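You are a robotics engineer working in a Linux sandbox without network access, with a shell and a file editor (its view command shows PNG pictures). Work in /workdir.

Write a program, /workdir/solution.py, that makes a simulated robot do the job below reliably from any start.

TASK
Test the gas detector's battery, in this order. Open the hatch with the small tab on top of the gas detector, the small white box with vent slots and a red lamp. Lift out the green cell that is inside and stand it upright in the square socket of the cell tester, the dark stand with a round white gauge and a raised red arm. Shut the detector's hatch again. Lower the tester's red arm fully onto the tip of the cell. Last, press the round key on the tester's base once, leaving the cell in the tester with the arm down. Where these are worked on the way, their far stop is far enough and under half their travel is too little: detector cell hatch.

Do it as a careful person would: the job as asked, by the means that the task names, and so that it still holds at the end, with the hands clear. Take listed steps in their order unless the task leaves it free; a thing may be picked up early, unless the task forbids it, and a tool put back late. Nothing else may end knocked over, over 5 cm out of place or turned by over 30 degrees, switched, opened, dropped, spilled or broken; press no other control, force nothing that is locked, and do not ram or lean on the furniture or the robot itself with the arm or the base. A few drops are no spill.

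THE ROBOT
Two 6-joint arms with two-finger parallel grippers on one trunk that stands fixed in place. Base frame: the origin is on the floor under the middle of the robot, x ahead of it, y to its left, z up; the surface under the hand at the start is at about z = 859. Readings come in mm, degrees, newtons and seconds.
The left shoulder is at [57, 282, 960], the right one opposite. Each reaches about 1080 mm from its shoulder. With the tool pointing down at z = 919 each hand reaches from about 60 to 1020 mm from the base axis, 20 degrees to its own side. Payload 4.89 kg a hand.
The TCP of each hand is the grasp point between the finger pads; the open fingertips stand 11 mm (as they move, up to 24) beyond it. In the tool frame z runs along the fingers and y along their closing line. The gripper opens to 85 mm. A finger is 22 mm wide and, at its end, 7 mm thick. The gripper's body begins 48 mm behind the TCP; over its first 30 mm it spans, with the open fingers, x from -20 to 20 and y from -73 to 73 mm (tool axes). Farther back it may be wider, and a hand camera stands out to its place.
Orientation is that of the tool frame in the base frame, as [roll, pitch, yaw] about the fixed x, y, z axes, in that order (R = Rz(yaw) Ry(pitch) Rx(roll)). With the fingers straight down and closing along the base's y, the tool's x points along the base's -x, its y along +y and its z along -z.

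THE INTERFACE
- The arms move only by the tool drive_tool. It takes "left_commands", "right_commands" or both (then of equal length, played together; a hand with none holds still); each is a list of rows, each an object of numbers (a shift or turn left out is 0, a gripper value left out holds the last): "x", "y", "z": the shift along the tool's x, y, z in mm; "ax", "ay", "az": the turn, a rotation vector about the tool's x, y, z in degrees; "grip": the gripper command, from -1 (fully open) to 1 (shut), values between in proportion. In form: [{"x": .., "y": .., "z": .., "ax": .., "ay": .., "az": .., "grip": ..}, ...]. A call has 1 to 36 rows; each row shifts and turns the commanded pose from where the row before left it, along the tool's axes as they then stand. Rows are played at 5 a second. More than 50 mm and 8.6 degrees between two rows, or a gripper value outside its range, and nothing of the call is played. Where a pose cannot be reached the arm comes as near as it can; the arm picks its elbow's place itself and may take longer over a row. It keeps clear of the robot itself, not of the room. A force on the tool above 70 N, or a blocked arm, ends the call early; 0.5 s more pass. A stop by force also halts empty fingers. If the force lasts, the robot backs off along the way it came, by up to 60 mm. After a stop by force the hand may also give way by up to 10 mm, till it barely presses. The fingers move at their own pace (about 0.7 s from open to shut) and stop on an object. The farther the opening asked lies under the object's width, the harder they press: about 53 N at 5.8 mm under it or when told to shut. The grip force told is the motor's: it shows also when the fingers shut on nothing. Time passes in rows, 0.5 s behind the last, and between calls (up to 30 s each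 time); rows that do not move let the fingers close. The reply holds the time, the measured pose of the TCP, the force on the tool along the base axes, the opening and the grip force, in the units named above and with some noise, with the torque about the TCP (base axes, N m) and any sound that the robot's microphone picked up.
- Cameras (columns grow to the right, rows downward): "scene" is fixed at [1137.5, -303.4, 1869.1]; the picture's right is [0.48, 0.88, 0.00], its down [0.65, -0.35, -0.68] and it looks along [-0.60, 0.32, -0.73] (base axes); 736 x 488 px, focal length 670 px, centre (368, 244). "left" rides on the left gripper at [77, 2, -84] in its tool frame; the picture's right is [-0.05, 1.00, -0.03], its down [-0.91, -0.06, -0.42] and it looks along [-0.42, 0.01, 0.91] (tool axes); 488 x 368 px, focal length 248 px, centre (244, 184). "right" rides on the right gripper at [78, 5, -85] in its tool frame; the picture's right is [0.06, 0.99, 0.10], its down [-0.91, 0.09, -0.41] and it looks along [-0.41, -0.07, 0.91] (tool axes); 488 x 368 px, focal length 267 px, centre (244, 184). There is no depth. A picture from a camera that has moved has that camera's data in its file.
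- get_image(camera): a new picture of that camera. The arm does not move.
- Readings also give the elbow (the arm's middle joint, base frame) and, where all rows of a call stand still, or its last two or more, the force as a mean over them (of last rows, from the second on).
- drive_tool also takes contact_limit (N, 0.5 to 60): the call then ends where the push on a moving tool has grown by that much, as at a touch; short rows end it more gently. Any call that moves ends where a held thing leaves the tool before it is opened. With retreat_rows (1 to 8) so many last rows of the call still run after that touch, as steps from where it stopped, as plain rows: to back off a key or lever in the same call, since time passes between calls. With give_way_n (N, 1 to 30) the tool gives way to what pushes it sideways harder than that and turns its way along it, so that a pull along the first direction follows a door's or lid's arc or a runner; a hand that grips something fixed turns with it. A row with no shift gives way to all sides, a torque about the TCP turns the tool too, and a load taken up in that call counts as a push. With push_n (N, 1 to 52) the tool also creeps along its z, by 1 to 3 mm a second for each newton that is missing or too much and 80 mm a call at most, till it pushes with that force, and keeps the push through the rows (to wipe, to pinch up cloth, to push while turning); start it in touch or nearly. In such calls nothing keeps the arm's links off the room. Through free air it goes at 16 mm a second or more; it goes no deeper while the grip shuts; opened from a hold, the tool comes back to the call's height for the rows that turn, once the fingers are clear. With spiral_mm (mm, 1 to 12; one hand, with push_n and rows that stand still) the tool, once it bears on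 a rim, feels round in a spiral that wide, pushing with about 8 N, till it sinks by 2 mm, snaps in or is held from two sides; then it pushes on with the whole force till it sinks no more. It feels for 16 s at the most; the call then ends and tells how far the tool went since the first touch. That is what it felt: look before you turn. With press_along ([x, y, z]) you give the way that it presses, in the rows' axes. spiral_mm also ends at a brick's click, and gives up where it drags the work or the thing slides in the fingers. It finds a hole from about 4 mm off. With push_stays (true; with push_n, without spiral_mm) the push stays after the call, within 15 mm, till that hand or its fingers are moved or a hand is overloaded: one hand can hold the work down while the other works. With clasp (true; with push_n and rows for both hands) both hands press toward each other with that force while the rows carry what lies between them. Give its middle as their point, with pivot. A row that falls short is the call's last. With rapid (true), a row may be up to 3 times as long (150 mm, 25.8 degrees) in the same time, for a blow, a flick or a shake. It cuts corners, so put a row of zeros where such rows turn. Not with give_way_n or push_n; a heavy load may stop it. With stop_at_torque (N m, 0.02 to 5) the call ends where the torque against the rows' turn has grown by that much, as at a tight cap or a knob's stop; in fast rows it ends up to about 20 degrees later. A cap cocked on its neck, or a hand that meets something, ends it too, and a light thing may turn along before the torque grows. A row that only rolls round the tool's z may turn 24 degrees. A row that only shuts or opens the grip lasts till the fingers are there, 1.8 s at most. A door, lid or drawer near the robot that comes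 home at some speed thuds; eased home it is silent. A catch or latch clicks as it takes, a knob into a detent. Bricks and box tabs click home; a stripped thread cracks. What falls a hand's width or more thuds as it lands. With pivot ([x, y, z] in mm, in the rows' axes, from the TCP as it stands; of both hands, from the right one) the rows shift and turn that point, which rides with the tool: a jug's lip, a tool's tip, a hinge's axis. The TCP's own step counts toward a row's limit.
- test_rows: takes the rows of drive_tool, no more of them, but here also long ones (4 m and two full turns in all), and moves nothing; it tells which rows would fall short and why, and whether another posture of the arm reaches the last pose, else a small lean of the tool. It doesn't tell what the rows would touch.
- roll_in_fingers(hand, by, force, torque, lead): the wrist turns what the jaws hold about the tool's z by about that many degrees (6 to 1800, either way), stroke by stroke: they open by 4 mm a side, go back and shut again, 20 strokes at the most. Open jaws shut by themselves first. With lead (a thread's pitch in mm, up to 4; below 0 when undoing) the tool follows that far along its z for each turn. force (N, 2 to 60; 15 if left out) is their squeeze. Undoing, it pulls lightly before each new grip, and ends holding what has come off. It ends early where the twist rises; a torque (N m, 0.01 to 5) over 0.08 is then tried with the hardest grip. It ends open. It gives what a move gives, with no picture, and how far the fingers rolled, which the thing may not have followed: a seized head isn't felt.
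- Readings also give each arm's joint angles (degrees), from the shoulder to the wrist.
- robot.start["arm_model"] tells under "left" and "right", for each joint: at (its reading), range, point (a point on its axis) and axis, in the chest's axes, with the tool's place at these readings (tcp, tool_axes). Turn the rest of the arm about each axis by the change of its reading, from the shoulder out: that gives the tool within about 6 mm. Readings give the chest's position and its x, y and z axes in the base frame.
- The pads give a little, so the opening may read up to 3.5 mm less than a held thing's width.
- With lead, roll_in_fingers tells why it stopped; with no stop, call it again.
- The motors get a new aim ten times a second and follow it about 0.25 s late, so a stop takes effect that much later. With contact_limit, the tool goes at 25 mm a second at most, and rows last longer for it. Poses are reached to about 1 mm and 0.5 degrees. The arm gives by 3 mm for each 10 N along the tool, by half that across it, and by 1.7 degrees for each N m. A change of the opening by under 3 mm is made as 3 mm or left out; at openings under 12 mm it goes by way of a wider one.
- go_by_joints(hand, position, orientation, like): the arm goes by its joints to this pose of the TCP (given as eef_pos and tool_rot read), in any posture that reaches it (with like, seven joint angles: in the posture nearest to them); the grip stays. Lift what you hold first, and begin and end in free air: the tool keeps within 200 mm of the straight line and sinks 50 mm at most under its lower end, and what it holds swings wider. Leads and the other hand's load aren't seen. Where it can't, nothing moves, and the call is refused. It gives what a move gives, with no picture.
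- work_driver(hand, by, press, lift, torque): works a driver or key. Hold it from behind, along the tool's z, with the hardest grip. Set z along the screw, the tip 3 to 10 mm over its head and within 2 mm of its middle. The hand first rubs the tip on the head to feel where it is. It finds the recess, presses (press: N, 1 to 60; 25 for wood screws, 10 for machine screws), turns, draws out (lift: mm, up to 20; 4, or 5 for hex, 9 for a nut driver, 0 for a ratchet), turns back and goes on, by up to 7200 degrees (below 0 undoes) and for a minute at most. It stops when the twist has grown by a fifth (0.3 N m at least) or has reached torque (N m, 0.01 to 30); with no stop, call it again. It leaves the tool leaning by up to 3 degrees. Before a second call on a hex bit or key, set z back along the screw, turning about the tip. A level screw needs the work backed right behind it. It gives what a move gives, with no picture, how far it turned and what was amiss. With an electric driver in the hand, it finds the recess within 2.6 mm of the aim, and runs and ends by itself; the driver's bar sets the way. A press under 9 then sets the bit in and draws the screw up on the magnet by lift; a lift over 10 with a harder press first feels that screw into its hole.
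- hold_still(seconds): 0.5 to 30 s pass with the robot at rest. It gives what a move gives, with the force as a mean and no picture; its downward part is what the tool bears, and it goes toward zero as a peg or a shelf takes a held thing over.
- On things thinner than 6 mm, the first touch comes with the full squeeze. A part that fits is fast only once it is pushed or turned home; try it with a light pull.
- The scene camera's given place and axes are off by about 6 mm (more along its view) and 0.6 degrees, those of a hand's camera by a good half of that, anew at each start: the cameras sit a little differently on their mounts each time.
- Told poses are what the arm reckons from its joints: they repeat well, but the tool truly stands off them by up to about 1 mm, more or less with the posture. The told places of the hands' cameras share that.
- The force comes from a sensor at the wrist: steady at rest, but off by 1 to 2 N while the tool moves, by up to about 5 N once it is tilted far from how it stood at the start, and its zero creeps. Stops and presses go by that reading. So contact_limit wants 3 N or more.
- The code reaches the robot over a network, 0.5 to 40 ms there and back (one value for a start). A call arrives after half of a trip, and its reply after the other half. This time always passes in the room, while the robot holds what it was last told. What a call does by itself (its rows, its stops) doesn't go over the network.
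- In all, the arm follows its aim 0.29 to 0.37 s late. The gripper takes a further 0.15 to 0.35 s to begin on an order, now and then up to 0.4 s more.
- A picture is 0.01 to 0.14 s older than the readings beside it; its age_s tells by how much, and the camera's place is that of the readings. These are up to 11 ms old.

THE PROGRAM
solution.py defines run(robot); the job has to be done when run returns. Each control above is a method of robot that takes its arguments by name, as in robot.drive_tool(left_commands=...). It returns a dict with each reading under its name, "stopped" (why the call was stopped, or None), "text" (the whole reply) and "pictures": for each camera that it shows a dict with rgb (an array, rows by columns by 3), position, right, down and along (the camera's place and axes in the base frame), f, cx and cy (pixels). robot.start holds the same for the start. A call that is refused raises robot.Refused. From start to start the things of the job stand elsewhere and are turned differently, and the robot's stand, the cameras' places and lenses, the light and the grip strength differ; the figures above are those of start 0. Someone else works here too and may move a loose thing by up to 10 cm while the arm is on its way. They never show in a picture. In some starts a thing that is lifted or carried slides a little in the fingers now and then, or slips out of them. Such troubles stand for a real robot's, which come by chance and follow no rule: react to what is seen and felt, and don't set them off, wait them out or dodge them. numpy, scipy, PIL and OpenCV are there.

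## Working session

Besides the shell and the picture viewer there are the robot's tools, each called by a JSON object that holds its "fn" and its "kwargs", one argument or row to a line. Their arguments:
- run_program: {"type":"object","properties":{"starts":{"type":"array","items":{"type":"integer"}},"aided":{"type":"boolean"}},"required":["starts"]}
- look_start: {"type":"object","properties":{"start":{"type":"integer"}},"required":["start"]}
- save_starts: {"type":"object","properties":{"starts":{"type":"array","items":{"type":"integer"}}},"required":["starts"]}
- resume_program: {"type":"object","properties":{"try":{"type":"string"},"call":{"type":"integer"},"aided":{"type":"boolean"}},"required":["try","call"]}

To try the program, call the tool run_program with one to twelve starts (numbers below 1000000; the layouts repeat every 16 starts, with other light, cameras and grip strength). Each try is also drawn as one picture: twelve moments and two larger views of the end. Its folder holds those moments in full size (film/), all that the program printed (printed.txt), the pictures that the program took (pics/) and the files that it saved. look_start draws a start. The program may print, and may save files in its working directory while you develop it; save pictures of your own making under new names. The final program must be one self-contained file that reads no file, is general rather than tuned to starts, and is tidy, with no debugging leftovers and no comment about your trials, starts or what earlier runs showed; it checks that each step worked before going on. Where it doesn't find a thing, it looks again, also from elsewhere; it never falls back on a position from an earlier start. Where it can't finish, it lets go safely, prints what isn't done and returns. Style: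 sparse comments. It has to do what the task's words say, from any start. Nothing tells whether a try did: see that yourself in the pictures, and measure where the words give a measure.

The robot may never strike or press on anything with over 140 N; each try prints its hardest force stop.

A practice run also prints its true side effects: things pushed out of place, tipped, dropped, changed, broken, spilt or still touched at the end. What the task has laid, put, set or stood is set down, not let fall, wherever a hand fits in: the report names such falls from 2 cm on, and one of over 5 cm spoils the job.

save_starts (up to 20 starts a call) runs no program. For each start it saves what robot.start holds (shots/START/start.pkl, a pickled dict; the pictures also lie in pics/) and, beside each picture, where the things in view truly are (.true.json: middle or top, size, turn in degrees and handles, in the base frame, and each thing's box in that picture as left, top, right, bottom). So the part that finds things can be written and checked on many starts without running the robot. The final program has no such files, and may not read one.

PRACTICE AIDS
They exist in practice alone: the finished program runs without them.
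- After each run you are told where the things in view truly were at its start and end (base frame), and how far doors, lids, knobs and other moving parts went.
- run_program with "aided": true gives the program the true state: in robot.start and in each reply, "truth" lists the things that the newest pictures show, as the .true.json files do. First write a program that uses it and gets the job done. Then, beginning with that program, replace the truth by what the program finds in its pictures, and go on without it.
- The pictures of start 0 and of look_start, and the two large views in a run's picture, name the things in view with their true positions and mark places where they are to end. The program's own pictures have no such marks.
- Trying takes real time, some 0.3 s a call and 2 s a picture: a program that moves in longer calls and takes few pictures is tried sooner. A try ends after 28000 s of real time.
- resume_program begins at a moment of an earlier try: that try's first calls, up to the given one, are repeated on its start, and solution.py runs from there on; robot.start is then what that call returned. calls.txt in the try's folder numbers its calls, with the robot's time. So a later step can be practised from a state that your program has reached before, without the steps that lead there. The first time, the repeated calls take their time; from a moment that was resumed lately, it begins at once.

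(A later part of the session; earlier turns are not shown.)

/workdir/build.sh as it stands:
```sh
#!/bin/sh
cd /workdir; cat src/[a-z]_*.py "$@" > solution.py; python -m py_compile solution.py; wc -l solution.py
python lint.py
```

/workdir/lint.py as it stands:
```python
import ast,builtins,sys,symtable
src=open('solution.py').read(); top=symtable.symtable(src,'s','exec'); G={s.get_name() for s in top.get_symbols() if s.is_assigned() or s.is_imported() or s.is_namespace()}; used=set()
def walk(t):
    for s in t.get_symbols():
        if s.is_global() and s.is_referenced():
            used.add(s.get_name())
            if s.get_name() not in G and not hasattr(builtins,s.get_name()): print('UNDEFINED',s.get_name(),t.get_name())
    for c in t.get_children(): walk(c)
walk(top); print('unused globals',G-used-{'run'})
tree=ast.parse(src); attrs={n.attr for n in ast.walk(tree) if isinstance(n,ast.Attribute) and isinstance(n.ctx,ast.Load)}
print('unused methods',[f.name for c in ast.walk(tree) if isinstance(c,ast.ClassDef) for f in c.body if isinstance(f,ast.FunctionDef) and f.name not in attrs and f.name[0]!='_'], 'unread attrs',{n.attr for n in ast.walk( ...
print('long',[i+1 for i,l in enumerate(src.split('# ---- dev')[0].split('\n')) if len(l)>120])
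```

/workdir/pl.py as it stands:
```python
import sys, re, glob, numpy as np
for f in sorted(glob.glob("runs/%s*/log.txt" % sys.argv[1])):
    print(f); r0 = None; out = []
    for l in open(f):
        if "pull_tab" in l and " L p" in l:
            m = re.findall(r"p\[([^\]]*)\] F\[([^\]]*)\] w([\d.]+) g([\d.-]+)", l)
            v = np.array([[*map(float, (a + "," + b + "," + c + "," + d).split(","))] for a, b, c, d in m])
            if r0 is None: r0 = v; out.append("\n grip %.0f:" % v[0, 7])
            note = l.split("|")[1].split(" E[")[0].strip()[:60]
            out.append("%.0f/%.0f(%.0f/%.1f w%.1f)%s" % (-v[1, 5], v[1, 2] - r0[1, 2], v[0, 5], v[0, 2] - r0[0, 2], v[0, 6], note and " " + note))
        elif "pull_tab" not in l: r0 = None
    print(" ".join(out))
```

View /workdir/runs/051_start3214/film.png

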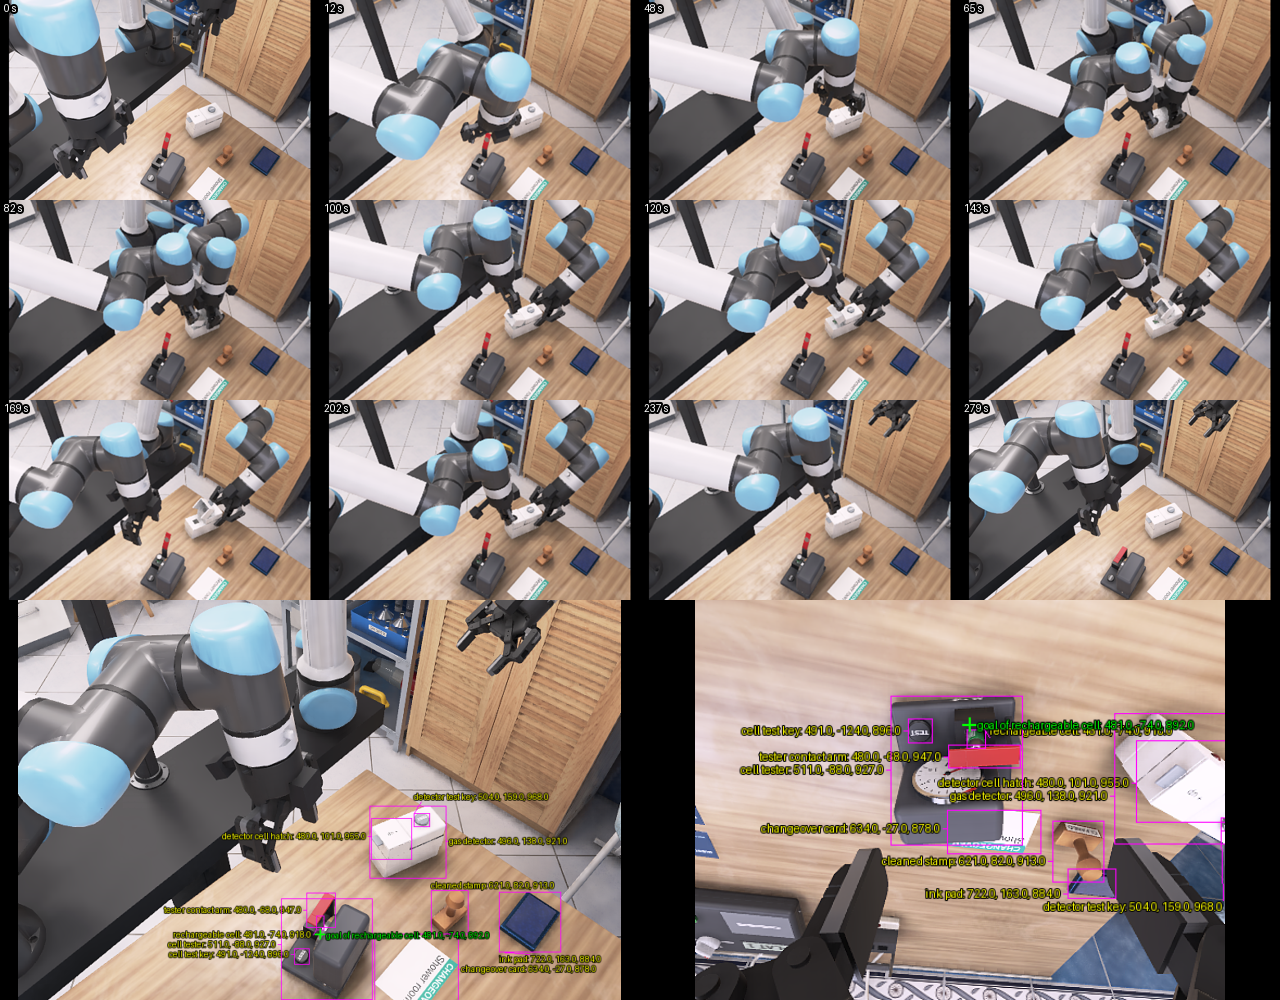

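```bash
cd /workdir && ./build.sh dev/wrap.py
```

```text
1189 solution.py
unused globals {'sys'}
unused methods [] unread attrs set()
long []
```

{"fn": "run_program", "kwargs": {
  "starts": [3207,3214]
}}

```text
start 3207: the program ran to its end; ended at 300 s after 275 calls; force stops 0; side effects: none; picture: runs/052_start3207/film.png
truly, at the start (base frame, mm): detector cell hatch middle [779.0, 101.0, 1051.0], turned to -0.0 degrees (shut 0.0, open 130.0); tester contact arm middle [764.0, -17.0, 1065.0], turned to 120.0 degrees (shut 0.0, open 120.0); cell test key middle [747.0, -113.0, 992.0], slid to -0.0 (shut 0.0, open 3.0); cell tester middle [779.0, -85.0, 1023.0], turned -100.0 degrees; detector test key middle [786.0, 164.0, 1065.0], slid to -0.0 (shut 0.0, open 3.0); gas detector middle [783.0, 141.0, 1017.0], turned -97.0 degrees
truly, at the end (base frame, mm): detector cell hatch middle [777.0, 94.0, 1051.0], turned to -0.0 degrees (shut 0.0, open 130.0); rechargeable cell middle [756.0, -61.0, 1014.0], turned 2.0 degrees; tester bay top [756.0, -61.0, 988.0], turned -100.0 degrees; tester contact arm middle [757.0, -55.0, 1043.0], turned to -0.0 degrees (shut 0.0, open 120.0); cell test key middle [747.0, -113.0, 992.0], slid to -0.0 (shut 0.0, open 3.0); cell tester middle [779.0, -85.0, 1023.0], turned -100.0 degrees; detector test key middle [784.0, 158.0, 1065.0], slid to -0.0 (shut 0.0, open 3.0); changeover card middle [904.0, -35.0, 974.0], turned -91.0 degrees; gas detector middle [782.0, 135.0, 1017.0], turned -96.0 degrees; cleaned stamp middle [890.0, 75.0, 1009.0], turned -99.0 degrees; shampoo drawer middle [802.0, -13.0, 802.0], slid to 0.0 (shut 0.0, open 399.0); ink pad middle [994.0, 157.0, 979.0],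 turned -92.0 degrees
truly, parts that move: detector cell hatch turns from 0 (shut) to 130 (open) degrees: -0 at the start, -0 to 130 on the way, -0 at the end; tester contact arm turns from 0 (shut) to 120 (open) degrees: 120 at the start, -0 to 120 on the way, -0 at the end; cell test key slides from 0 (shut) to 3 (open) mm: -0 at the start, -0 to 3.1 on the way, -0 at the end; detector test key slides from 0 (shut) to 3 (open) mm: -0 at the start, -0 to -0 on the way, -0 at the end; shampoo drawer slides from 0 (shut) to 399 (open) mm: 0 at the start, 0 to 0 on the way, 0 at the end; shower gel drawer slides from 0 (shut) to 399 (open) mm: 0 at the start, 0 to 0 on the way, 0 at the end
The cell has been tested.

start 3214: the program ran to its end; ended at 327 s after 249 calls; force stops 0; side effects: none; picture: runs/052_start3214/film.png
truly, at the start (base frame, mm): detector cell hatch middle [481.0, 104.0, 955.0], turned to -0.0 degrees (shut 0.0, open 130.0); tester bay top [481.0, -74.0, 892.0], turned -79.0 degrees; tester contact arm middle [473.0, -32.0, 970.0], turned to 114.0 degrees (shut 0.0, open 120.0); cell test key middle [491.0, -125.0, 896.0], slid to -0.0 (shut 0.0, open 3.0); detector test key middle [506.0, 162.0, 968.0], slid to -0.0 (shut 0.0, open 3.0); gas detector middle [497.0, 141.0, 921.0], turned -113.0 degrees; cell tester middle [511.0, -88.0, 927.0], turned -79.0 degrees; cleaned stamp middle [621.0, 82.0, 913.0], turned -99.0 degrees; door key card middle [572.0, -431.0, 878.0], turned -97.0 degrees; door key card middle [639.0, -438.0, 878.0], turned -93.0 degrees; changeover card middle [634.0, -27.0, 878.0], turned -91.0 degrees; wrapped lavender soap middle [564.0, -537.0, 887.0], turned -94.0 degrees; door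 key card middle [707.0, -445.0, 878.0], turned -95.0 degrees; ink pad middle [722.0, 163.0, 884.0], turned -92.0 degrees
truly, at the end (base frame, mm): detector cell hatch middle [479.0, 96.0, 955.0], turned to -0.0 degrees (shut 0.0, open 130.0); rechargeable cell middle [481.0, -73.0, 918.0], turned 23.0 degrees; tester bay top [481.0, -74.0, 892.0], turned -79.0 degrees; tester contact arm middle [480.0, -68.0, 947.0], turned to -0.0 degrees (shut 0.0, open 120.0); cell test key middle [491.0, -125.0, 896.0], slid to -0.0 (shut 0.0, open 3.0); cell tester middle [511.0, -88.0, 927.0], turned -79.0 degrees; detector test key middle [502.0, 154.0, 968.0], slid to -0.0 (shut 0.0, open 3.0); gas detector middle [494.0, 133.0, 921.0], turned -112.0 degrees; changeover card middle [634.0, -27.0, 878.0], turned -91.0 degrees; cleaned stamp middle [621.0, 82.0, 913.0], turned -99.0 degrees; ink pad middle [722.0, 163.0, 884.0], turned -92.0 degrees
truly, parts that move: detector cell hatch turns from 0 (shut) to 130 (open) degrees: -0 at the start, -0 to 130 on the way, -0 at the end; tester contact arm turns from 0 (shut) to 120 (open) degrees: 114 at the start, -0 to 114 on the way, -0 at the end; cell test key slides from 0 (shut) to 3 (open) mm: -0 at the start, -0 to 3.1 on the way, -0 at the end; detector test key slides from 0 (shut) to 3 (open) mm: -0 at the start, -0 to -0 on the way, -0 at the end; charger contact bar turns from 0 (shut) to 110 (open) degrees: -0 at the start, -0 to -0 on the way, -0 at the end
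The cell has been tested.
```

```bash
cd /workdir && python pl.py 052 && for s in 3207 3214; do echo == $s; grep -E "steady|slide_detector " runs/052_start$s/log.txt | cut -c1-260; grep -E "follow" runs/052_start$s/log.txt | head -4 | cut -c1-260; done
```

```text
runs/052_start3207/log.txt

 grip 50: 4/0(5/0.0 w55.1) 9/0(8/0.1 w55.1) 13/2(12/0.7 w55.1) 15/3(17/0.9 w55.1) 17/4(22/1.2 w54.9) 18/6(25/1.4 w55.1) 20/7(30/1.7 w54.9) 20/10(32/2.3 w54.9) 22/10(35/2.4 w54.9) 23/12(36/3.0 w54.9) 26/12(42/3.0 w54.9) 27/13(44/3.3 w54.9) 4/30(39/-1.1 w54.9) 2/30(-0/-1.4 w54.9)
runs/052_start3214/log.txt

 grip 66: 4/0(4/0.0 w54.0) 11/0(9/0.2 w54.0) 16/0(15/0.1 w54.0) 20/1(21/0.4 w53.6) 25/2(28/0.5 w53.6) 24/3(31/0.8 w53.6) 5/11(16/-6.5 w62.9) 1/11(2/-6.4 w62.9) 
 grip 63: 1/0(4/0.0 w53.2) 9/0(7/0.1 w53.2) 16/1(15/0.3 w53.2) 20/1(21/0.3 w53.2) 24/2(28/0.4 w53.2) 25/3(33/0.7 w53.2) 28/4(35/1.1 w53.2) 29/5(38/1.4 w53.2) 33/6(44/1.4 w53.2) 32/7(46/1.6 w53.2) 36/9(50/2.0 w53.2) 36/10(53/2.1 w53.2) 37/11(53/2.5 w53.2) 41/12(58/2.7 w53.2) 9/29(48/-1.5 w53.2) 2/30(1/-1.2 w53.2)
== 3207
51.2 open_hatch/take_hold/slide_detector/hold_rear/steady {'contact_limit': 5} L p[788.4, 184.9, 1019.5] F[-2.2, -2.5, -1.5] w74.4 g0.0 |   E[0.5 0.1 0.3]0.3
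53.6 open_hatch/take_hold/slide_detector/hold_rear/steady  L p[787.7, 184.9, 1019.4] F[-2.4, -2.8, -1.3] w52.0 g50.2 |   E[-0.2  0.1  0.2]0.1
55.3 open_hatch/take_hold/slide_detector  L p[747.8, 186.1, 1019.6] F[-2.1, -1.9, -0.2] w52.0 g50.1 |   E[-0.1  0.5  0.4]0.2
77.4 open_hatch/take_hold/unlatch/steady {'contact_limit': 5} L p[743.2, 142.7, 1031.3] F[-0.1, -0.5, 0.2] w70.5 g0.0 |   E[0.4 0.3 0.4]0.2
79.8 open_hatch/take_hold/unlatch/steady  L p[743.1, 142.6, 1031.3] F[-0.2, -0.8, 0.0] w55.1 g49.7 |   E[0.3 0.2 0.4]0.2
108.7 open_hatch/take_hold/hold_rear/steady {'contact_limit': 5} L p[747.1, 183.3, 1019.8] F[-2.3, -1.8, -1.3] w74.4 g0.0 |   E[-0.1  0.3  0.6]0.2
111.1 open_hatch/take_hold/hold_rear/steady  L p[747.1, 183.3, 1019.9] F[-3.1, -1.4, 0.4] w52.0 g50.2 |   E[-0.1  0.3  0.7]0.2
251.1 shut_hatch/return_detector/slide_detector  L p[786.8, 182.2, 1020.0] F[-2.0, -1.6, -1.4] w52.0 g50.9 |   E[-0.4 -0.6  0. ]0.1
   follow cell tester -> 0.61 state [ -0.3  -0.4  -0.6  -0.1   0.    0.  973.6 102.2 778.5 -84.8 260.2 120.6   0.    0.    0.    0. ] (1.9s)
   follow gas detector -> 0.52 state [ -0.3  -0.4  -0.6  -0.1   0.    0.  973.6 102.2 778.5 -84.8 260.2 120.6 783.2 141.6 263.5  -0.5] (1.3s)
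   follow gas detector -> 0.49 state [  0.5  -0.9  -3.1  -0.2   0.1  -0.1 972.6 103.6 778.6 -84.9 260.4 119.6 742.5 139.8 263.8  -0.5] (1.2s)
   follow gas detector -> 0.5 state [  0.5  -0.9  -3.1  -0.2   0.1  -0.1 972.6 103.6 778.6 -84.9 260.4 119.6 741.8 136.4 264.   30.3] (1.2s)
== 3214
56.2 open_hatch/take_hold/unlatch/steady {'contact_limit': 5} L p[498.0, 143.3, 935.6] F[0.1, 0.5, 0.1] w70.4 g0.0 |   E[0.1 0.  0.1]0.2
58.6 open_hatch/take_hold/unlatch/steady  L p[498.0, 143.3, 935.7] F[-0.7, 0.1, 0.4] w54.0 g65.4 |   E[0.1 0.  0.2]0.1
83.5 open_hatch/take_hold/hold_rear/steady {'contact_limit': 5} L p[513.4, 180.3, 923.2] F[0.9, 1.5, 1.2] w74.3 g0.1 |   E[-0.4 -0.8 -0.6]0.2
85.4 open_hatch/take_hold/hold_rear/steady  L p[513.6, 180.4, 923.4] F[0.9, 1.5, 1.5] w51.7 g65.7 |   E[-0.2 -0.7 -0.4]0.3
105.8 open_hatch/take_hold/unlatch/steady {'contact_limit': 5} L p[496.8, 139.9, 935.7] F[-0.5, 1.2, 0.3] w70.0 g0.0 |   E[-0.1 -0.   0.2]0.4
108.2 open_hatch/take_hold/unlatch/steady  L p[496.7, 140.1, 935.8] F[-0.1, 1.0, 0.8] w53.6 g63.3 |   E[-0.2  0.2  0.3]0.3
138.6 open_hatch/take_hold/hold_rear/steady {'contact_limit': 5} L p[512.0, 177.9, 924.3] F[0.8, 2.0, 0.9] w74.3 g0.0 |   E[-0.6  0.   0.5]0.1
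141.1 open_hatch/take_hold/hold_rear/steady  L p[511.9, 178.0, 924.5] F[1.0, 2.1, 1.0] w51.7 g65.8 |   E[-0.7  0.1  0.7]0.1
   follow cell tester -> 0.63 state [  1.4  -4.1   1.    0.2   0.1   0.  876.8 104.6 511.  -88.  280.7 114.1   0.    0.    0.    0. ] (2.0s)
   follow gas detector -> 0.56 state [  1.4  -4.1   1.    0.2   0.1   0.  876.8 104.6 511.  -88.  280.7 114.1 496.8 140.9 247.1  -0.1] (1.3s)
   follow gas detector -> 0.54 state [  0.6  -4.1   2.8   0.3   0.1  -0.  877.1 103.8 510.9 -87.8 280.9 114.3 496.  137.6 247.6  -0.1] (1.3s)
   follow gas detector -> 0.55 state [  0.6  -4.1   2.8   0.3   0.1  -0.  877.1 103.8 510.9 -87.8 280.9 114.3 494.3 133.5 248.6  30. ] (1.2s)
```

```bash
cd /workdir && grep -E "pull_tab|unlatch" runs/052_start3214/log.txt | cut -c1-330; sed -n 25,75p runs/050_start3207/calls.txt | tr '\n' ';'
```

```text
47.5 open_hatch/take_hold/unlatch/travel  R p[450.5, 30.4, 1041.1] F[0.1, 0.4, -0.1] w85.3 g0.0 |   E[-0.1 -0.2  0.1]0.1
51.2 open_hatch/take_hold/unlatch  L p[497.7, 143.1, 1044.8] F[-0.3, 0.7, 0.5] w85.3 g0.0 |   E[-0.2 -0.2 -0.7]0.2
   pic 11 open_hatch/take_hold/unlatch/glance
53.1 open_hatch/take_hold/unlatch  L p[497.9, 143.4, 995.3] F[-0.2, 0.8, 0.2] w70.4 g0.1 |   E[ 0.   0.1 -0.2]0.2
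56.2 open_hatch/take_hold/unlatch/steady {'contact_limit': 5} L p[498.0, 143.3, 935.6] F[0.1, 0.5, 0.1] w70.4 g0.0 |   E[0.1 0.  0.1]0.2
58.6 open_hatch/take_hold/unlatch/steady  L p[498.0, 143.3, 935.7] F[-0.7, 0.1, 0.4] w54.0 g65.4 |   E[0.1 0.  0.2]0.1
60.5 open_hatch/take_hold/unlatch  R p[464.2, 62.9, 994.9] F[-0.1, 0.3, 0.1] w35.6 g0.0 |   E[ 0.1  0.1 -1.1]0.2
62.2 open_hatch/take_hold/unlatch {'contact_limit': 5} R p[467.7, 72.0, 971.3] F[0.4, 0.0, -0.1] w35.6 g0.0 |   E[-0.3 -0.1  0.3]0.2
63.9 open_hatch/take_hold/unlatch/pull_tab  R p[467.7, 72.0, 971.3] F[1.4, -0.2, -0.1] w20.4 g66.4 |   E[-0.3 -0.1  0.3]0.2
64.8 open_hatch/take_hold/unlatch/pull_tab  L p[498.0, 143.1, 935.9] F[-0.7, 0.9, 3.8] w54.0 g65.8 ; R p[467.8, 71.9, 971.6] F[1.2, 0.1, -4.1] w20.4 g65.9 |   E[ 0.1 -0.2  1.6]0.4 [-0.2 -0.2 -1.4]0.4
65.7 open_hatch/take_hold/unlatch/pull_tab  L p[498.3, 142.8, 936.1] F[-1.2, 2.4, 8.6] w54.0 g64.9 ; R p[468.1, 71.8, 972.1] F[0.7, -1.4, -10.7] w20.4 g66.1 |   E[ 0.4 -0.5  3.6]1.0 [ 0.1 -0.3 -2.9]0.6
66.6 open_hatch/take_hold/unlatch/pull_tab  L p[498.3, 143.0, 936.0] F[-1.2, 1.0, 14.8] w54.0 g65.7 ; R p[468.1, 71.9, 972.0] F[0.4, 0.3, -15.9] w20.4 g66.9 |   E[ 0.4 -0.3  6.2]1.6 [ 0.1 -0.2 -5. ]0.5
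67.4 open_hatch/take_hold/unlatch/pull_tab  L p[498.7, 142.7, 936.3] F[-0.8, 3.5, 21.0] w53.6 g65.2 ; R p[468.3, 71.8, 972.6] F[0.4, -2.1, -20.1] w20.4 g66.9 |   E[ 0.8 -0.6  9.2]2.1 [ 0.3 -0.3 -6.4]0.8
68.3 open_hatch/take_hold/unlatch/pull_tab  L p[499.4, 142.9, 936.4] F[-3.8, 2.7, 28.4] w53.6 g64.8 ; R p[468.9, 71.6, 973.5] F[4.1, 0.5, -24.8] w20.4 g67.0 |   E[ 1.5 -0.4 11.4]2.3 [ 0.9 -0.5 -7.5]0.8
69.4 open_hatch/take_hold/unlatch/pull_tab  L p[499.4, 143.1, 936.7] F[-1.7, 2.5, 31.4] w53.6 g64.3 ; R p[468.7, 71.7, 974.3] F[2.8, -2.0, -24.5] w20.4 g66.9 |   E[ 1.5 -0.2 13.2]2.2 [ 0.7 -0.4 -8.7]0.9
71.6 open_hatch/take_hold/unlatch/pull_tab  L p[498.9, 143.2, 929.4] F[-1.6, 3.1, 16.3] w62.9 g61.3 ; R p[468.4, 71.3, 982.9] F[-1.6, -3.8, -4.9] w20.4 g66.4 |   E[ 1.  -0.1  6.7]0.3 [ 0.4 -0.8 -2.1]0.4
72.5 open_hatch/take_hold/unlatch/pull_tab  L p[499.0, 143.4, 929.5] F[-0.6, 0.6, 1.8] w62.9 g61.2 ; R p[468.5, 71.5, 983.0] F[0.5, 0.9, -1.1] w20.4 g66.9 |   E[0.1 0.2 0.1]0.2 [0.1 0.2 0.1]0.1
73.9 open_hatch/take_hold/unlatch  R p[468.9, 70.8, 983.1] F[-0.4, 0.3, -0.2] w36.0 g0.2 |   E[ 0.5 -0.5  0.2]0.1
75.2 open_hatch/take_hold/unlatch  R p[449.9, 30.1, 1040.9] F[-0.2, 0.0, 0.0] w36.0 g0.0 |   E[-0.7 -0.5 -0.1]0.4
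76.9 open_hatch/take_hold/unlatch/let_go  L p[498.7, 143.2, 929.3] F[-0.7, 0.4, -0.3] w85.3 g0.0 |   E[-0.2  0.  -0.1]0.2
78.0 open_hatch/take_hold/unlatch/let_go  L p[500.3, 149.1, 1004.3] F[-0.5, 0.0, -0.1] w85.3 g0.0 |   E[-0.7 -0.1  0.3]0.2
98.5 open_hatch/take_hold/unlatch/travel  R p[450.2, 26.6, 1041.5] F[0.1, 0.7, 0.2] w85.3 g0.1 |   E[-0.1 -0.4  0.6]0.1
100.8 open_hatch/take_hold/unlatch  L p[496.4, 139.1, 1044.9] F[-0.2, 1.1, 1.4] w85.3 g0.1 |   E[-0.5 -0.8 -0.6]0.2
   pic 14 open_hatch/take_hold/unlatch/glance
102.8 open_hatch/take_hold/unlatch  L p[496.4, 139.0, 994.6] F[-0.3, 0.5, 0.5] w70.0 g0.0 |   E[-0.5 -0.9 -0.9]0.4
105.8 open_hatch/take_hold/unlatch/steady {'contact_limit': 5} L p[496.8, 139.9, 935.7] F[-0.5, 1.2, 0.3] w70.0 g0.0 |   E[-0.1 -0.   0.2]0.4
108.2 open_hatch/take_hold/unlatch/steady  L p[496.7, 140.1, 935.8] F[-0.1, 1.0, 0.8] w53.6 g63.3 |   E[-0.2  0.2  0.3]0.3
109.9 open_hatch/take_hold/unlatch  R p[463.1, 59.4, 996.5] F[0.0, 0.0, 0.2] w36.4 g0.0 |   E[-0.5  0.1  0.6]0.2
111.7 open_hatch/take_hold/unlatch {'contact_limit': 5} R p[467.6, 68.0, 970.9] F[-0.1, -0.5, 0.2] w36.4 g0.0 |   E[ 0.1 -0.6  0. ]0.2
113.4 open_hatch/take_hold/unlatch/pull_tab  R p[467.4, 67.9, 970.9] F[-1.5, -0.2, -0.2] w20.4 g66.6 |   E[-0.1 -0.7  0. ]0.2
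114.3 open_hatch/take_hold/unlatch/pull_tab  L p[496.9, 139.8, 935.9] F[0.6, 0.8, 3.9] w53.2 g62.9 ; R p[467.4, 67.9, 970.9] F[-2.2, -0.9, -1.0] w20.4 g66.6 |   E[-0.  -0.1  2.1]0.6 [-0.1 -0.7 -2. ]0.3
115.1 open_hatch/take_hold/unlatch/pull_tab  L p[497.5, 139.7, 936.0] F[-1.7, 1.0, 7.1] w53.2 g62.4 ; R p[467.8, 67.9, 971.1] F[1.7, 0.8, -9.2] w20.4 g66.3 |   E[ 0.6 -0.2  3. ]0.7 [ 0.3 -0.7 -3.8]0.4
116.0 open_hatch/take_hold/unlatch/pull_tab  L p[497.4, 139.7, 936.2] F[-0.7, 1.2, 14.8] w53.2 g62.5 ; R p[467.7, 68.0, 971.7] F[0.2, 0.4, -16.1] w20.4 g66.7 |   E[ 0.5 -0.2  6.2]1.6 [ 0.2 -0.6 -5.2]0.6
116.9 open_hatch/take_hold/unlatch/pull_tab  L p[497.9, 139.5, 936.2] F[-1.9, 4.4, 20.7] w53.2 g62.7 ; R p[468.0, 67.8, 972.0] F[0.2, -2.9, -20.5] w20.4 g66.7 |   E[ 1.  -0.4  9.2]2.0 [ 0.5 -0.8 -6.9]0.7
117.8 open_hatch/take_hold/unlatch/pull_tab  L p[498.1, 139.9, 936.3] F[-3.9, 3.2, 28.2] w53.2 g62.0 ; R p[468.3, 68.1, 972.5] F[3.8, -2.0, -23.6] w20.4 g66.6 |   E[ 1.2 -0.  12.1]2.1 [ 0.8 -0.5 -8.4]0.8
118.7 open_hatch/take_hold/unlatch/pull_tab  L p[498.3, 139.7, 936.6] F[-1.5, 6.6, 32.9] w53.2 g62.3 ; R p[468.0, 67.9, 973.5] F[1.1, -4.1, -24.8] w20.4 g66.6 |   E[ 1.4 -0.2 13.7]2.2 [ 0.5 -0.7 -9.4]1.0
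119.6 open_hatch/take_hold/unlatch/pull_tab  L p[498.9, 139.4, 937.0] F[-1.8, 3.6, 34.6] w53.2 g62.1 ; R p[468.3, 67.7, 975.2] F[2.5, 0.1, -28.2] w20.4 g66.9 |   E[ 2.  -0.5 14.5]2.2 [ 0.8 -0.9 -9.7]0.9
120.5 open_hatch/take_hold/unlatch/pull_tab  L p[499.0, 139.8, 937.3] F[-1.8, 5.7, 37.8] w53.2 g62.8 ; R p[468.6, 68.2, 976.3] F[2.7, -1.2, -29.2] w20.4 g66.3 |   E[ 2.1 -0.1 16.7]2.1 [  1.1  -0.4 -10.6]1.0
121.3 open_hatch/take_hold/unlatch/pull_tab  L p[499.2, 140.2, 937.3] F[-4.8, 6.0, 44.3] w53.2 g62.0 ; R p[468.5, 68.3, 977.4] F[5.9, 0.1, -32.6] w20.4 g66.4 |   E[ 2.3  0.3 18.4]1.9 [  1.   -0.3 -11.5]0.9
122.2 open_hatch/take_hold/unlatch/pull_tab  L p[499.3, 140.6, 937.5] F[-2.8, 6.9, 45.6] w53.2 g62.8 ; R p[468.3, 68.5, 978.3] F[3.4, -1.0, -32.4] w20.4 g67.1 |   E[ 2.4  0.7 19.3]1.8 [  0.8  -0.1 -12.6]1.0
123.1 open_hatch/take_hold/unlatch/pull_tab  L p[498.9, 139.6, 937.9] F[-4.0, 5.5, 50.0] w53.2 g62.5 ; R p[467.9, 67.6, 979.7] F[6.5, 0.6, -35.9] w20.4 g67.3 |   E[ 2.  -0.3 20.3]2.0 [  0.4  -1.  -13.2]1.1
124.0 open_hatch/take_hold/unlatch/pull_tab  L p[499.1, 139.7, 938.0] F[-4.4, 6.7, 52.9] w53.2 g63.8 ; R p[468.3, 67.5, 980.8] F[4.0, -1.2, -35.5] w20.4 g66.6 |   E[ 2.2 -0.2 21.5]2.2 [  0.8  -1.1 -14.1]1.1
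124.9 open_hatch/take_hold/unlatch/pull_tab  L p[499.2, 140.0, 938.4] F[-4.4, 5.4, 53.4] w53.2 g62.6 ; R p[468.3, 68.3, 981.6] F[5.8, 0.5, -37.0] w20.4 g66.8 |   E[ 2.3  0.1 22.1]2.4 [  0.8  -0.3 -15.3]1.1
125.8 open_hatch/take_hold/unlatch/pull_tab  L p[499.2, 139.1, 938.6] F[-7.1, 5.0, 58.1] w53.2 g62.3 ; R p[468.3, 67.8, 982.6] F[7.8, 2.0, -41.3] w20.4 g66.6 |   E[ 2.3 -0.8 23.6]2.6 [  0.8  -0.8 -16.3]1.2
126.7 open_hatch/take_hold/unlatch/pull_tab  L p[498.6, 138.3, 934.4] F[-4.7, 0.5, 48.4] w53.2 g62.4 ; R p[468.4, 67.8, 1000.1] F[2.9, -2.6, -9.2] w20.4 g66.9 |   E[ 1.7 -1.6 20.6]1.9 [ 0.9 -0.8 -0.8]1.0
127.6 open_hatch/take_hold/unlatch/pull_tab  L p[499.0, 138.6, 934.7] F[1.1, 0.3, 1.2] w53.2 g63.0 ; R p[468.9, 68.1, 1000.6] F[-1.4, 0.3, -2.3] w20.4 g66.7 |   E[0.4 0.3 0.3]0.1 [0.5 0.3 0.5]0.2
129.2 open_hatch/take_hold/unlatch  R p[468.3, 67.2, 999.0] F[0.3, 0.3, 0.1] w36.0 g0.1 |   E[-0.1 -0.6 -1.1]0.1
130.4 open_hatch/take_hold/unlatch  R p[450.2, 26.4, 1039.5] F[0.6, 0.5, -0.8] w36.0 g0.0 |   E[-0.1 -0.6 -1.4]0.2
131.9 open_hatch/take_hold/unlatch/let_go  L p[498.8, 138.5, 934.5] F[-0.5, 0.8, 0.4] w85.3 g0.0 |   E[0.2 0.2 0.1]0.1
133.0 open_hatch/take_hold/unlatch/let_go  L p[499.2, 140.7, 1009.7] F[-0.4, 0.4, 0.3] w85.3 g0.0 |   E[0.2 0.6 0.2]0.2
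25 35.3 s test_rows;26 35.3 s test_rows;27 35.3 s test_rows;28 35.4 s test_rows;29 35.4 s test_rows;30 35.5 s test_rows;31 35.5 s test_rows;32 37.6 s drive_tool;33 37.6 s get_image;34 37.7 s test_rows;35 37.7 s test_rows;36 37.8 s test_rows;37 39.7 s drive_tool;38 39.7 s get_image;39 46.6 s test_rows;40 46.7 s test_rows;41 50.4 s drive_tool;42 53.7 s drive_tool;43 56.0 s drive_tool;44 57.7 s drive_tool;45 59.2 s drive_tool;46 60.3 s drive_tool;47 63.6 s drive_tool;48 63.6 s test_rows;49 63.7 s test_rows;50 63.7 s test_rows;51 65.6 s drive_tool;52 65.7 s get_image;53 65.7 s test_rows;54 65.8 s test_rows;55 65.8 s test_rows;56 67.9 s drive_tool;57 67.9 s get_image;58 69.2 s test_rows;59 70.5 s drive_tool;60 73.4 s drive_tool;61 73.4 s get_image;62 75.3 s drive_tool;63 78.5 s drive_tool;64 80.8 s drive_tool;65 81.9 s drive_tool;66 83.6 s drive_tool;67 84.7 s drive_tool;68 88.0 s drive_tool;69 89.2 s drive_tool;70 89.3 s test_rows;71 89.3 s test_rows;72 89.4 s test_rows;73 91.5 s drive_tool;74 91.5 s get_image;75 91.6 s test_rows;
```

```bash
cd /workdir && python - <<'E'
L=[l.split() for l in open('runs/051_start3214/calls.txt')]
p=0
for l in L:
    t=float(l[1])
    if int(l[0])>148 and l[3]=='drive_tool': print(l[0],t,round(t-p,1), ' '.join(l[4:]), end=' | ')
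    p=t
E
echo; grep -E "press_hatch|sweep_arm|push_key" runs/052_start3214/log.txt | cut -c1-220; grep -h "slip\|leaves the tool\|left the" runs/0*/log.txt | cut -c1-250 | head
```

```text
150 206.7 2.5  | 153 209.1 2.3  | 156 212.8 2.5  | 157 213.7 0.9  | 158 214.9 1.2  | 159 215.8 0.9  | 160 216.7 0.9  | 161 217.6 0.9  | 162 218.5 0.9  | 163 219.3 0.8  | 164 220.2 0.9  | 165 221.1 0.9  | 166 222.0 0.9  | 167 222.9 0.9  | 168 223.8 0.9  | 169 224.8 1.0  | 170 226.1 1.3  | 172 228.4 2.3  | 175 230.8 2.3  | 177 233.7 2.9  | 178 234.8 1.1  | 179 237.5 2.7  | 181 241.0 3.5  | 183 243.9 2.9  | 184 248.4 4.5  | 185 249.2 0.8  | 186 250.1 0.9  | 187 251.0 0.9  | 188 251.9 0.9  | 189 253.2 1.3  | 191 255.3 2.1  | 194 257.5 2.1  | 197 261.5 2.5  | 199 265.6 4.1  | 200 266.4 0.8  | 201 267.3 0.9  | 202 268.2 0.9  | 203 269.1 0.9  | 204 270.0 0.9  | 205 271.7 1.7  | 207 273.4 1.7  | 210 275.6 2.1  | 212 278.1 2.5  | 213 279.2 1.1  | 
260.4 shut_hatch/press_hatch/travel  R p[473.5, 80.4, 1039.7] F[-0.1, 0.4, -0.2] w0.0 g48.9 |   E[ 0.1 -0.1 -0.3]0.2
261.3 shut_hatch/press_hatch  R p[473.7, 80.9, 998.7] F[0.0, 0.5, -0.3] w0.0 g49.1 |   E[0.2 0.3 0.4]0.3
262.6 shut_hatch/press_hatch {'contact_limit': 4} R p[473.8, 80.6, 992.7] F[0.4, -0.3, 1.2] w0.0 g56.5 |  TOUCH E[0. 0. 0.]0.0
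263.4 shut_hatch/press_hatch  R p[473.8, 80.6, 992.5] F[0.8, 0.1, 4.0] w0.0 g57.5 |   E[0.  0.  1.8]0.0
264.3 shut_hatch/press_hatch  R p[473.8, 80.7, 992.2] F[-0.3, -0.3, 8.1] w0.0 g56.6 |   E[0.  0.1 3.5]0.1
265.2 shut_hatch/press_hatch  R p[473.9, 80.9, 992.2] F[-1.6, -0.1, 12.2] w0.0 g56.4 |   E[0.1 0.3 5.5]0.2
266.1 shut_hatch/press_hatch  R p[473.9, 81.0, 991.9] F[-1.1, -1.2, 16.5] w0.0 g56.7 |   E[0.1 0.4 7.2]0.2
267.0 shut_hatch/press_hatch  R p[474.0, 81.1, 991.8] F[-2.1, -1.2, 18.4] w0.0 g56.5 |   E[0.2 0.5 9.1]0.4
267.9 shut_hatch/press_hatch  R p[473.6, 80.9, 991.5] F[0.0, 0.5, 22.3] w0.0 g56.1 |   E[-0.2  0.3 10.8]0.6
268.8 shut_hatch/press_hatch  R p[473.7, 81.1, 991.3] F[-2.8, -1.7, 26.8] w0.0 g57.1 |   E[-0.1  0.5 12.6]0.4
269.7 shut_hatch/press_hatch  R p[473.6, 81.0, 991.2] F[-2.0, -1.5, 30.3] w0.0 g57.4 |   E[-0.2  0.4 14.5]0.7
270.6 shut_hatch/press_hatch  R p[473.7, 81.1, 991.0] F[-3.3, -2.1, 34.1] w0.0 g56.8 |   E[-0.1  0.5 16.3]0.6
271.4 shut_hatch/press_hatch  R p[474.1, 81.0, 988.8] F[-4.7, -3.8, 35.6] w0.0 g56.3 | click  E[ 0.3  0.4 16.1]0.6
272.9 shut_hatch/press_hatch  R p[473.7, 81.7, 1048.6] F[0.0, 0.7, -0.4] w0.0 g49.4 |   E[-0.4  0.7 -0.2]0.0
287.9 lower_arm/sweep_arm/travel  R p[460.4, -2.2, 1054.6] F[0.0, 0.6, -0.6] w0.0 g53.7 |   E[-0.1  0.5 -0.7]0.4
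   pic 35 lower_arm/sweep_arm/glance
290.8 lower_arm/sweep_arm {'contact_limit': 5} R p[460.0, -2.6, 1005.7] F[0.4, 0.2, -0.5] w0.0 g53.5 |   E[-0.5  0.1  0.4]0.5
295.3 lower_arm/sweep_arm  R p[476.2, -84.6, 978.1] F[0.1, 0.5, -0.6] w0.0 g54.0 |   E[-0.2  0.  -0.1]0.5
296.2 lower_arm/sweep_arm  R p[476.0, -84.8, 977.2] F[0.2, 0.8, 1.1] w0.0 g53.9 |   E[-0.4 -0.2  1. ]0.5
297.1 lower_arm/sweep_arm  R p[476.0, -84.7, 976.4] F[-0.2, 0.4, 4.6] w0.0 g56.6 |   E[-0.4 -0.1  2.2]0.5
298.0 lower_arm/sweep_arm  R p[476.2, -84.7, 975.9] F[-0.6, 0.0, 7.9] w0.0 g56.9 |   E[-0.2 -0.1  3.7]0.4
298.9 lower_arm/sweep_arm  R p[476.1, -84.8, 973.9] F[-0.6, -0.3, 7.4] w0.0 g57.1 | click  E[-0.3 -0.2  3.7]0.5
300.1 lower_arm/sweep_arm  R p[476.2, -84.5, 1044.5] F[0.1, 0.7, -0.7] w0.0 g53.9 |   E[0.1 0.3 0.6]0.5
308.5 press_key/push_key/travel  R p[489.2, -127.1, 1014.4] F[0.2, 0.9, -0.6] w0.0 g52.5 |   E[0.7 0.4 0.6]0.4
   pic 38 press_key/push_key/glance
312.6 press_key/push_key {'contact_limit': 5} R p[487.6, -127.7, 933.9] F[0.4, 0.9, -0.5] w0.0 g52.3 |   E[-0.9 -0.2  0.1]0.4
313.5 press_key/push_key  R p[487.5, -127.6, 925.7] F[-0.1, 0.9, -0.5] w0.0 g51.3 |   E[-1.  -0.1 -0.1]0.5
314.4 press_key/push_key  R p[487.8, -127.7, 925.0] F[0.2, 0.9, -0.3] w0.0 g56.9 |   E[-0.7 -0.2  0.7]0.4
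315.3 press_key/push_key  R p[487.7, -127.9, 923.1] F[0.4, 1.2, 0.4] w0.0 g56.6 | click  E[-0.8 -0.4  0.3]0.4
316.2 press_key/push_key  R p[487.8, -127.8, 922.5] F[0.5, 1.2, 2.1] w0.0 g56.8 |   E[-0.7 -0.3  1.2]0.4
317.1 press_key/push_key  R p[487.8, -127.8, 922.4] F[-0.3, 1.3, 4.8] w0.0 g56.6 |   E[-0.7 -0.3  2.6]0.3
317.9 press_key/push_key  R p[487.7, -127.8, 922.3] F[-0.4, 1.2, 9.5] w0.0 g56.7 |   E[-0.8 -0.3  4. ]0.3
319.6 press_key/push_key  R p[486.8, -128.2, 1042.5] F[0.2, 1.0, -1.1] w0.0 g52.0 |   E[-0.9 -0.4  0.2]0.5
207.9 open_hatch/take_hold/unlatch/pull_tab  L p[447.3, 160.1, 923.5] F[-0.3, -0.1, -1.1] w49.6 g41.9 ; R p[429.0, 86.4, 1005.2] F[-0.4, -0.1, -0.3] w0.0 g34.6 |  stopped in row 1 (right hand): the held thing left the tool; the commanded pose is now 
231.0 move_cell/fetch_cell/take_fallen_cell/pinch_cell  R p[342.6, -137.8, 935.6] F[0.1, 0.7, -0.8] w0.0 g68.0 |  stopped in row 6 (right hand): the held thing left the tool; the commanded pose is now the measured one E[0. 0. 0.]0.0
187.3 move_cell/set_cell_down/travel  R p[408.7, -54.0, 976.5] F[0.2, 0.7, 0.1] w0.0 g29.6 | thud stopped in row 5 (right hand): the held thing left the tool; the commanded pose is now the measured one E[0. 0. 0.]0.0
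322.3 shut_hatch/swing  R p[433.5, 79.1, 980.4] F[0.0, 1.6, -1.3] w16.5 g0.0 |  stopped in row 11 (right hand): the held thing left the tool; the commanded pose is now the measured one E[0. 0. 0.]0.0
146.7 open_hatch/take_hold/unlatch/pull_tab  L p[446.7, 112.0, 925.5] F[0.7, 0.1, -1.0] w51.6 g43.4 ; R p[425.2, 36.3, 1010.4] F[-0.3, -0.4, 0.9] w0.0 g33.8 |  stopped in row 1 (right hand): the held thing left the tool; the commanded pose is now the
147.2 open_hatch/take_hold/unlatch/pull_tab  L p[446.6, 111.8, 925.5] F[-0.1, -0.4, -0.2] w51.6 g43.7 ; R p[425.1, 36.4, 1010.4] F[-0.1, -0.4, 0.6] w0.0 g33.7 |  stopped in row 1 (right hand): the held thing left the tool; the commanded pose is now t
```

```bash
cd /workdir && cat > solution.py <<'E'
def run(robot):
    s = robot.start
    print({k: s.get(k) for k in ("clock", "stopped", "heard", "left_ft_force", "left_width", "left_eef_pos", "right_ft_force", "right_eef_pos")})
E
```

```text
(no output)
```

{"fn": "resume_program", "kwargs": {
  "try": "051_start3214",
  "call": 50
}}

```text
start 3214: the program ran to its end; ended at 79 s after 0 calls; force stops 0; side effects: detector is still touched; detector hatch is still touched; picture: runs/053_start3214/film.png
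truly, at the start (base frame, mm): detector cell hatch middle [481.0, 104.0, 955.0], turned to -0.0 degrees (shut 0.0, open 130.0); tester bay top [481.0, -74.0, 892.0], turned -79.0 degrees; tester contact arm middle [473.0, -32.0, 970.0], turned to 114.0 degrees (shut 0.0, open 120.0); cell test key middle [491.0, -125.0, 896.0], slid to -0.0 (shut 0.0, open 3.0); detector test key middle [506.0, 162.0, 968.0], slid to -0.0 (shut 0.0, open 3.0); gas detector middle [497.0, 141.0, 921.0], turned -113.0 degrees; cell tester middle [511.0, -88.0, 927.0], turned -79.0 degrees; cleaned stamp middle [621.0, 82.0, 913.0], turned -99.0 degrees; door key card middle [572.0, -431.0, 878.0], turned -97.0 degrees; door key card middle [639.0, -438.0, 878.0], turned -93.0 degrees; changeover card middle [634.0, -27.0, 878.0], turned -91.0 degrees; wrapped lavender soap middle [564.0, -537.0, 887.0], turned -94.0 degrees; door key card middle [707.0, -445.0, 878.0], turned -95.0 degrees; ink pad middle [722.0, 163.0, 884.0], turned -92.0 degrees
truly, at the end (base frame, mm): detector cell hatch middle [482.0, 103.0, 963.0], turned to 0.3 degrees (shut 0.0, open 130.0); tester bay top [481.0, -74.0, 892.0], turned -79.0 degrees; tester contact arm middle [473.0, -32.0, 970.0], turned to 114.0 degrees (shut 0.0, open 120.0); cell test key middle [491.0, -125.0, 896.0], slid to -0.0 (shut 0.0, open 3.0); gas detector middle [497.0, 137.0, 926.0], turned -113.0 degrees; detector test key middle [507.0, 162.0, 971.0], slid to -0.0 (shut 0.0, open 3.0); cleaned stamp middle [621.0, 82.0, 913.0], turned -99.0 degrees; cell tester middle [511.0, -88.0, 927.0], turned -79.0 degrees; changeover card middle [634.0, -27.0, 878.0], turned -91.0 degrees; ink pad middle [722.0, 163.0, 884.0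], turned -92.0 degrees
truly, parts that move: detector cell hatch turns from 0 (shut) to 130 (open) degrees: -0 at the start, -0 to 0.3 on the way, 0.3 at the end; tester contact arm turns from 0 (shut) to 120 (open) degrees: 114 at the start, 114 to 114 on the way, 114 at the end; cell test key slides from 0 (shut) to 3 (open) mm: -0 at the start, -0 to -0 on the way, -0 at the end; detector test key slides from 0 (shut) to 3 (open) mm: -0 at the start, -0 to -0 on the way, -0 at the end; charger contact bar turns from 0 (shut) to 110 (open) degrees: -0 at the start, -0 to -0 on the way, -0 at the end
{'clock': 78.8, 'stopped': None, 'heard': None, 'left_ft_force': [-6.6, 4.8, 54.6], 'left_width': 53.6, 'left_eef_pos': [500.1, 143.4, 938.5], 'right_ft_force': [7.0, 2.7, -37.6], 'right_eef_pos': [468.5, 71.8, 981.7]}
```

{"fn": "resume_program", "kwargs": {
  "try": "051_start3214",
  "call": 51
}}

```text
start 3214: the program ran to its end; ended at 80 s after 0 calls; force stops 0; side effects: detector is still touched; detector hatch is still touched; detector hatch does not stay where it was left; picture: runs/054_start3214/film.png
truly, at the start (base frame, mm): detector cell hatch middle [481.0, 104.0, 955.0], turned to -0.0 degrees (shut 0.0, open 130.0); tester bay top [481.0, -74.0, 892.0], turned -79.0 degrees; tester contact arm middle [473.0, -32.0, 970.0], turned to 114.0 degrees (shut 0.0, open 120.0); cell test key middle [491.0, -125.0, 896.0], slid to -0.0 (shut 0.0, open 3.0); detector test key middle [506.0, 162.0, 968.0], slid to -0.0 (shut 0.0, open 3.0); gas detector middle [497.0, 141.0, 921.0], turned -113.0 degrees; cell tester middle [511.0, -88.0, 927.0], turned -79.0 degrees; cleaned stamp middle [621.0, 82.0, 913.0], turned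 -99.0 degrees; door key card middle [572.0, -431.0, 878.0], turned -97.0 degrees; door key card middle [639.0, -438.0, 878.0], turned -93.0 degrees; changeover card middle [634.0, -27.0, 878.0], turned -91.0 degrees; wrapped lavender soap middle [564.0, -537.0, 887.0], turned -94.0 degrees; door key card middle [707.0, -445.0, 878.0], turned -95.0 degrees; ink pad middle [722.0, 163.0, 884.0], turned -92.0 degrees
truly, at the end (base frame, mm): detector cell hatch middle [481.0, 99.0, 970.0], turned to 28.2 degrees (shut 0.0, open 130.0); rechargeable cell middle [485.0, 109.0, 935.0], turned 67.0 degrees; tester bay top [481.0, -74.0, 892.0], turned -79.0 degrees; tester contact arm middle [473.0, -32.0, 970.0], turned to 114.0 degrees (shut 0.0, open 120.0); cell test key middle [491.0, -125.0, 896.0], slid to -0.0 (shut 0.0, open 3.0); gas detector middle [497.0, 137.0, 921.0], turned -113.0 degrees; detector test key middle [506.0, 158.0, 969.0], slid to -0.0 (shut 0.0, open 3.0); cleaned stamp middle [621.0, 82.0, 913.0], turned -99.0 degrees; cell tester middle [511.0, -88.0, 927.0], turned -79.0 degrees; changeover card middle [634.0, -27.0, 878.0], turned -91.0 degrees; ink pad middle [722.0, 163.0, 884.0], turned -92.0 degrees
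truly, parts that move: detector cell hatch turns from 0 (shut) to 130 (open) degrees: -0 at the start, -0 to 28.2 on the way, 28.2 at the end; tester contact arm turns from 0 (shut) to 120 (open) degrees: 114 at the start, 114 to 114 on the way, 114 at the end; cell test key slides from 0 (shut) to 3 (open) mm: -0 at the start, -0 to -0 on the way, -0 at the end; detector test key slides from 0 (shut) to 3 (open) mm: -0 at the start, -0 to -0 on the way, -0 at the end
{'clock': 79.6, 'stopped': None, 'heard': None, 'left_ft_force': [-3.6, -3.3, 43.2], 'left_width': 53.6, 'left_eef_pos': [499.8, 142.5, 934.6], 'right_ft_force': [1.4, -4.0, -8.0], 'right_eef_pos': [468.9, 71.1, 997.0]}
```

```bash
cd /workdir && ./build.sh && md5sum solution.py
```

```text
1141 solution.py
unused globals set()
unused methods [] unread attrs set()
long []
f99e9bf8d07da2d652c68de4290333b4  solution.py
```

```bash
cd /workdir && cat > solution.py <<'E'
def run(robot):
    s = robot.start
    print({k: s.get(k) for k in ("clock", "stopped", "heard", "left_ft_force", "left_width", "left_eef_pos", "right_ft_force", "right_eef_pos")})
E
```

```text
(no output)
```

{"fn": "resume_program", "kwargs": {
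  "try": "051_start3214",
  "call": 169
}}

```text
start 3214: the program ran to its end; ended at 225 s after 0 calls; force stops 1, the hardest at 70 N; side effects: detector is still touched; detector hatch is still touched; picture: runs/055_start3214/film.png
truly, at the start (base frame, mm): detector cell hatch middle [481.0, 104.0, 955.0], turned to -0.0 degrees (shut 0.0, open 130.0); tester bay top [481.0, -74.0, 892.0], turned -79.0 degrees; tester contact arm middle [473.0, -32.0, 970.0], turned to 114.0 degrees (shut 0.0, open 120.0); cell test key middle [491.0, -125.0, 896.0], slid to -0.0 (shut 0.0, open 3.0); detector test key middle [506.0, 162.0, 968.0], slid to -0.0 (shut 0.0, open 3.0); gas detector middle [497.0, 141.0, 921.0], turned -113.0 degrees; cell tester middle [511.0, -88.0, 927.0], turned -79.0 degrees; cleaned stamp middle [621.0, 82.0, 913.0], turned -99.0 degrees; door key card middle [572.0, -431.0, 878.0], turned -97.0 degrees; door key card middle [639.0, -438.0, 878.0], turned -93.0 degrees; changeover card middle [634.0, -27.0, 878.0], turned -91.0 degrees; wrapped lavender soap middle [564.0, -537.0, 887.0], turned -94.0 degrees; door key card middle [707.0, -445.0, 878.0], turned -95.0 degrees; ink pad middle [722.0, 163.0, 884.0], turned -92.0 degrees
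truly, at the end (base frame, mm): detector cell hatch middle [481.0, 101.0, 955.0], turned to -0.0 degrees (shut 0.0, open 130.0); rechargeable cell middle [481.0, -74.0, 918.0], turned 23.0 degrees; tester bay top [481.0, -74.0, 892.0], turned -79.0 degrees; tester contact arm middle [473.0, -32.0, 970.0], turned to 114.0 degrees (shut 0.0, open 120.0); cell test key middle [491.0, -125.0, 896.0], slid to -0.0 (shut 0.0, open 3.0); gas detector middle [496.0, 138.0, 921.0], turned -112.0 degrees; detector test key middle [504.0, 159.0, 968.0], slid to -0.0 (shut 0.0, open 3.0); cleaned stamp middle [621.0, 82.0, 913.0], turned -99.0 degrees; cell tester middle [511.0, -88.0, 927.0], turned -79.0 degrees; ink pad middle [722.0, 163.0, 884.0], turned -92.0 degrees; changeover card middle [634.0, -27.0, 878.0], turned -91.0 degrees
truly, parts that move: detector cell hatch turns from 0 (shut) to 130 (open) degrees: -0 at the start, -0 to 130 on the way, -0 at the end; tester contact arm turns from 0 (shut) to 120 (open) degrees: 114 at the start, 114 to 114 on the way, 114 at the end; cell test key slides from 0 (shut) to 3 (open) mm: -0 at the start, -0 to -0 on the way, -0 at the end; detector test key slides from 0 (shut) to 3 (open) mm: -0 at the start, -0 to -0 on the way, -0 at the end
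{'clock': 224.8, 'stopped': 'stopped in row 1 (right hand): the force on the tool passed its limit at 70 N (the readings are from after the stop); the commanded pose is now the measured one', 'heard': 'click', 'left_ft_force': [2.0, 2.4, 0.0], 'left_width': 51.7, 'left_eef_pos': [513.9, 181.6, 923.8], 'right_ft_force': [-1.6, -1.2, 2.4], 'right_eef_pos': [474.3, 85.6, 989.1]}
```

```bash
cd /workdir && ./build.sh && md5sum solution.py
```

```text
1141 solution.py
unused globals set()
unused methods [] unread attrs set()
long []
f99e9bf8d07da2d652c68de4290333b4  solution.py
```

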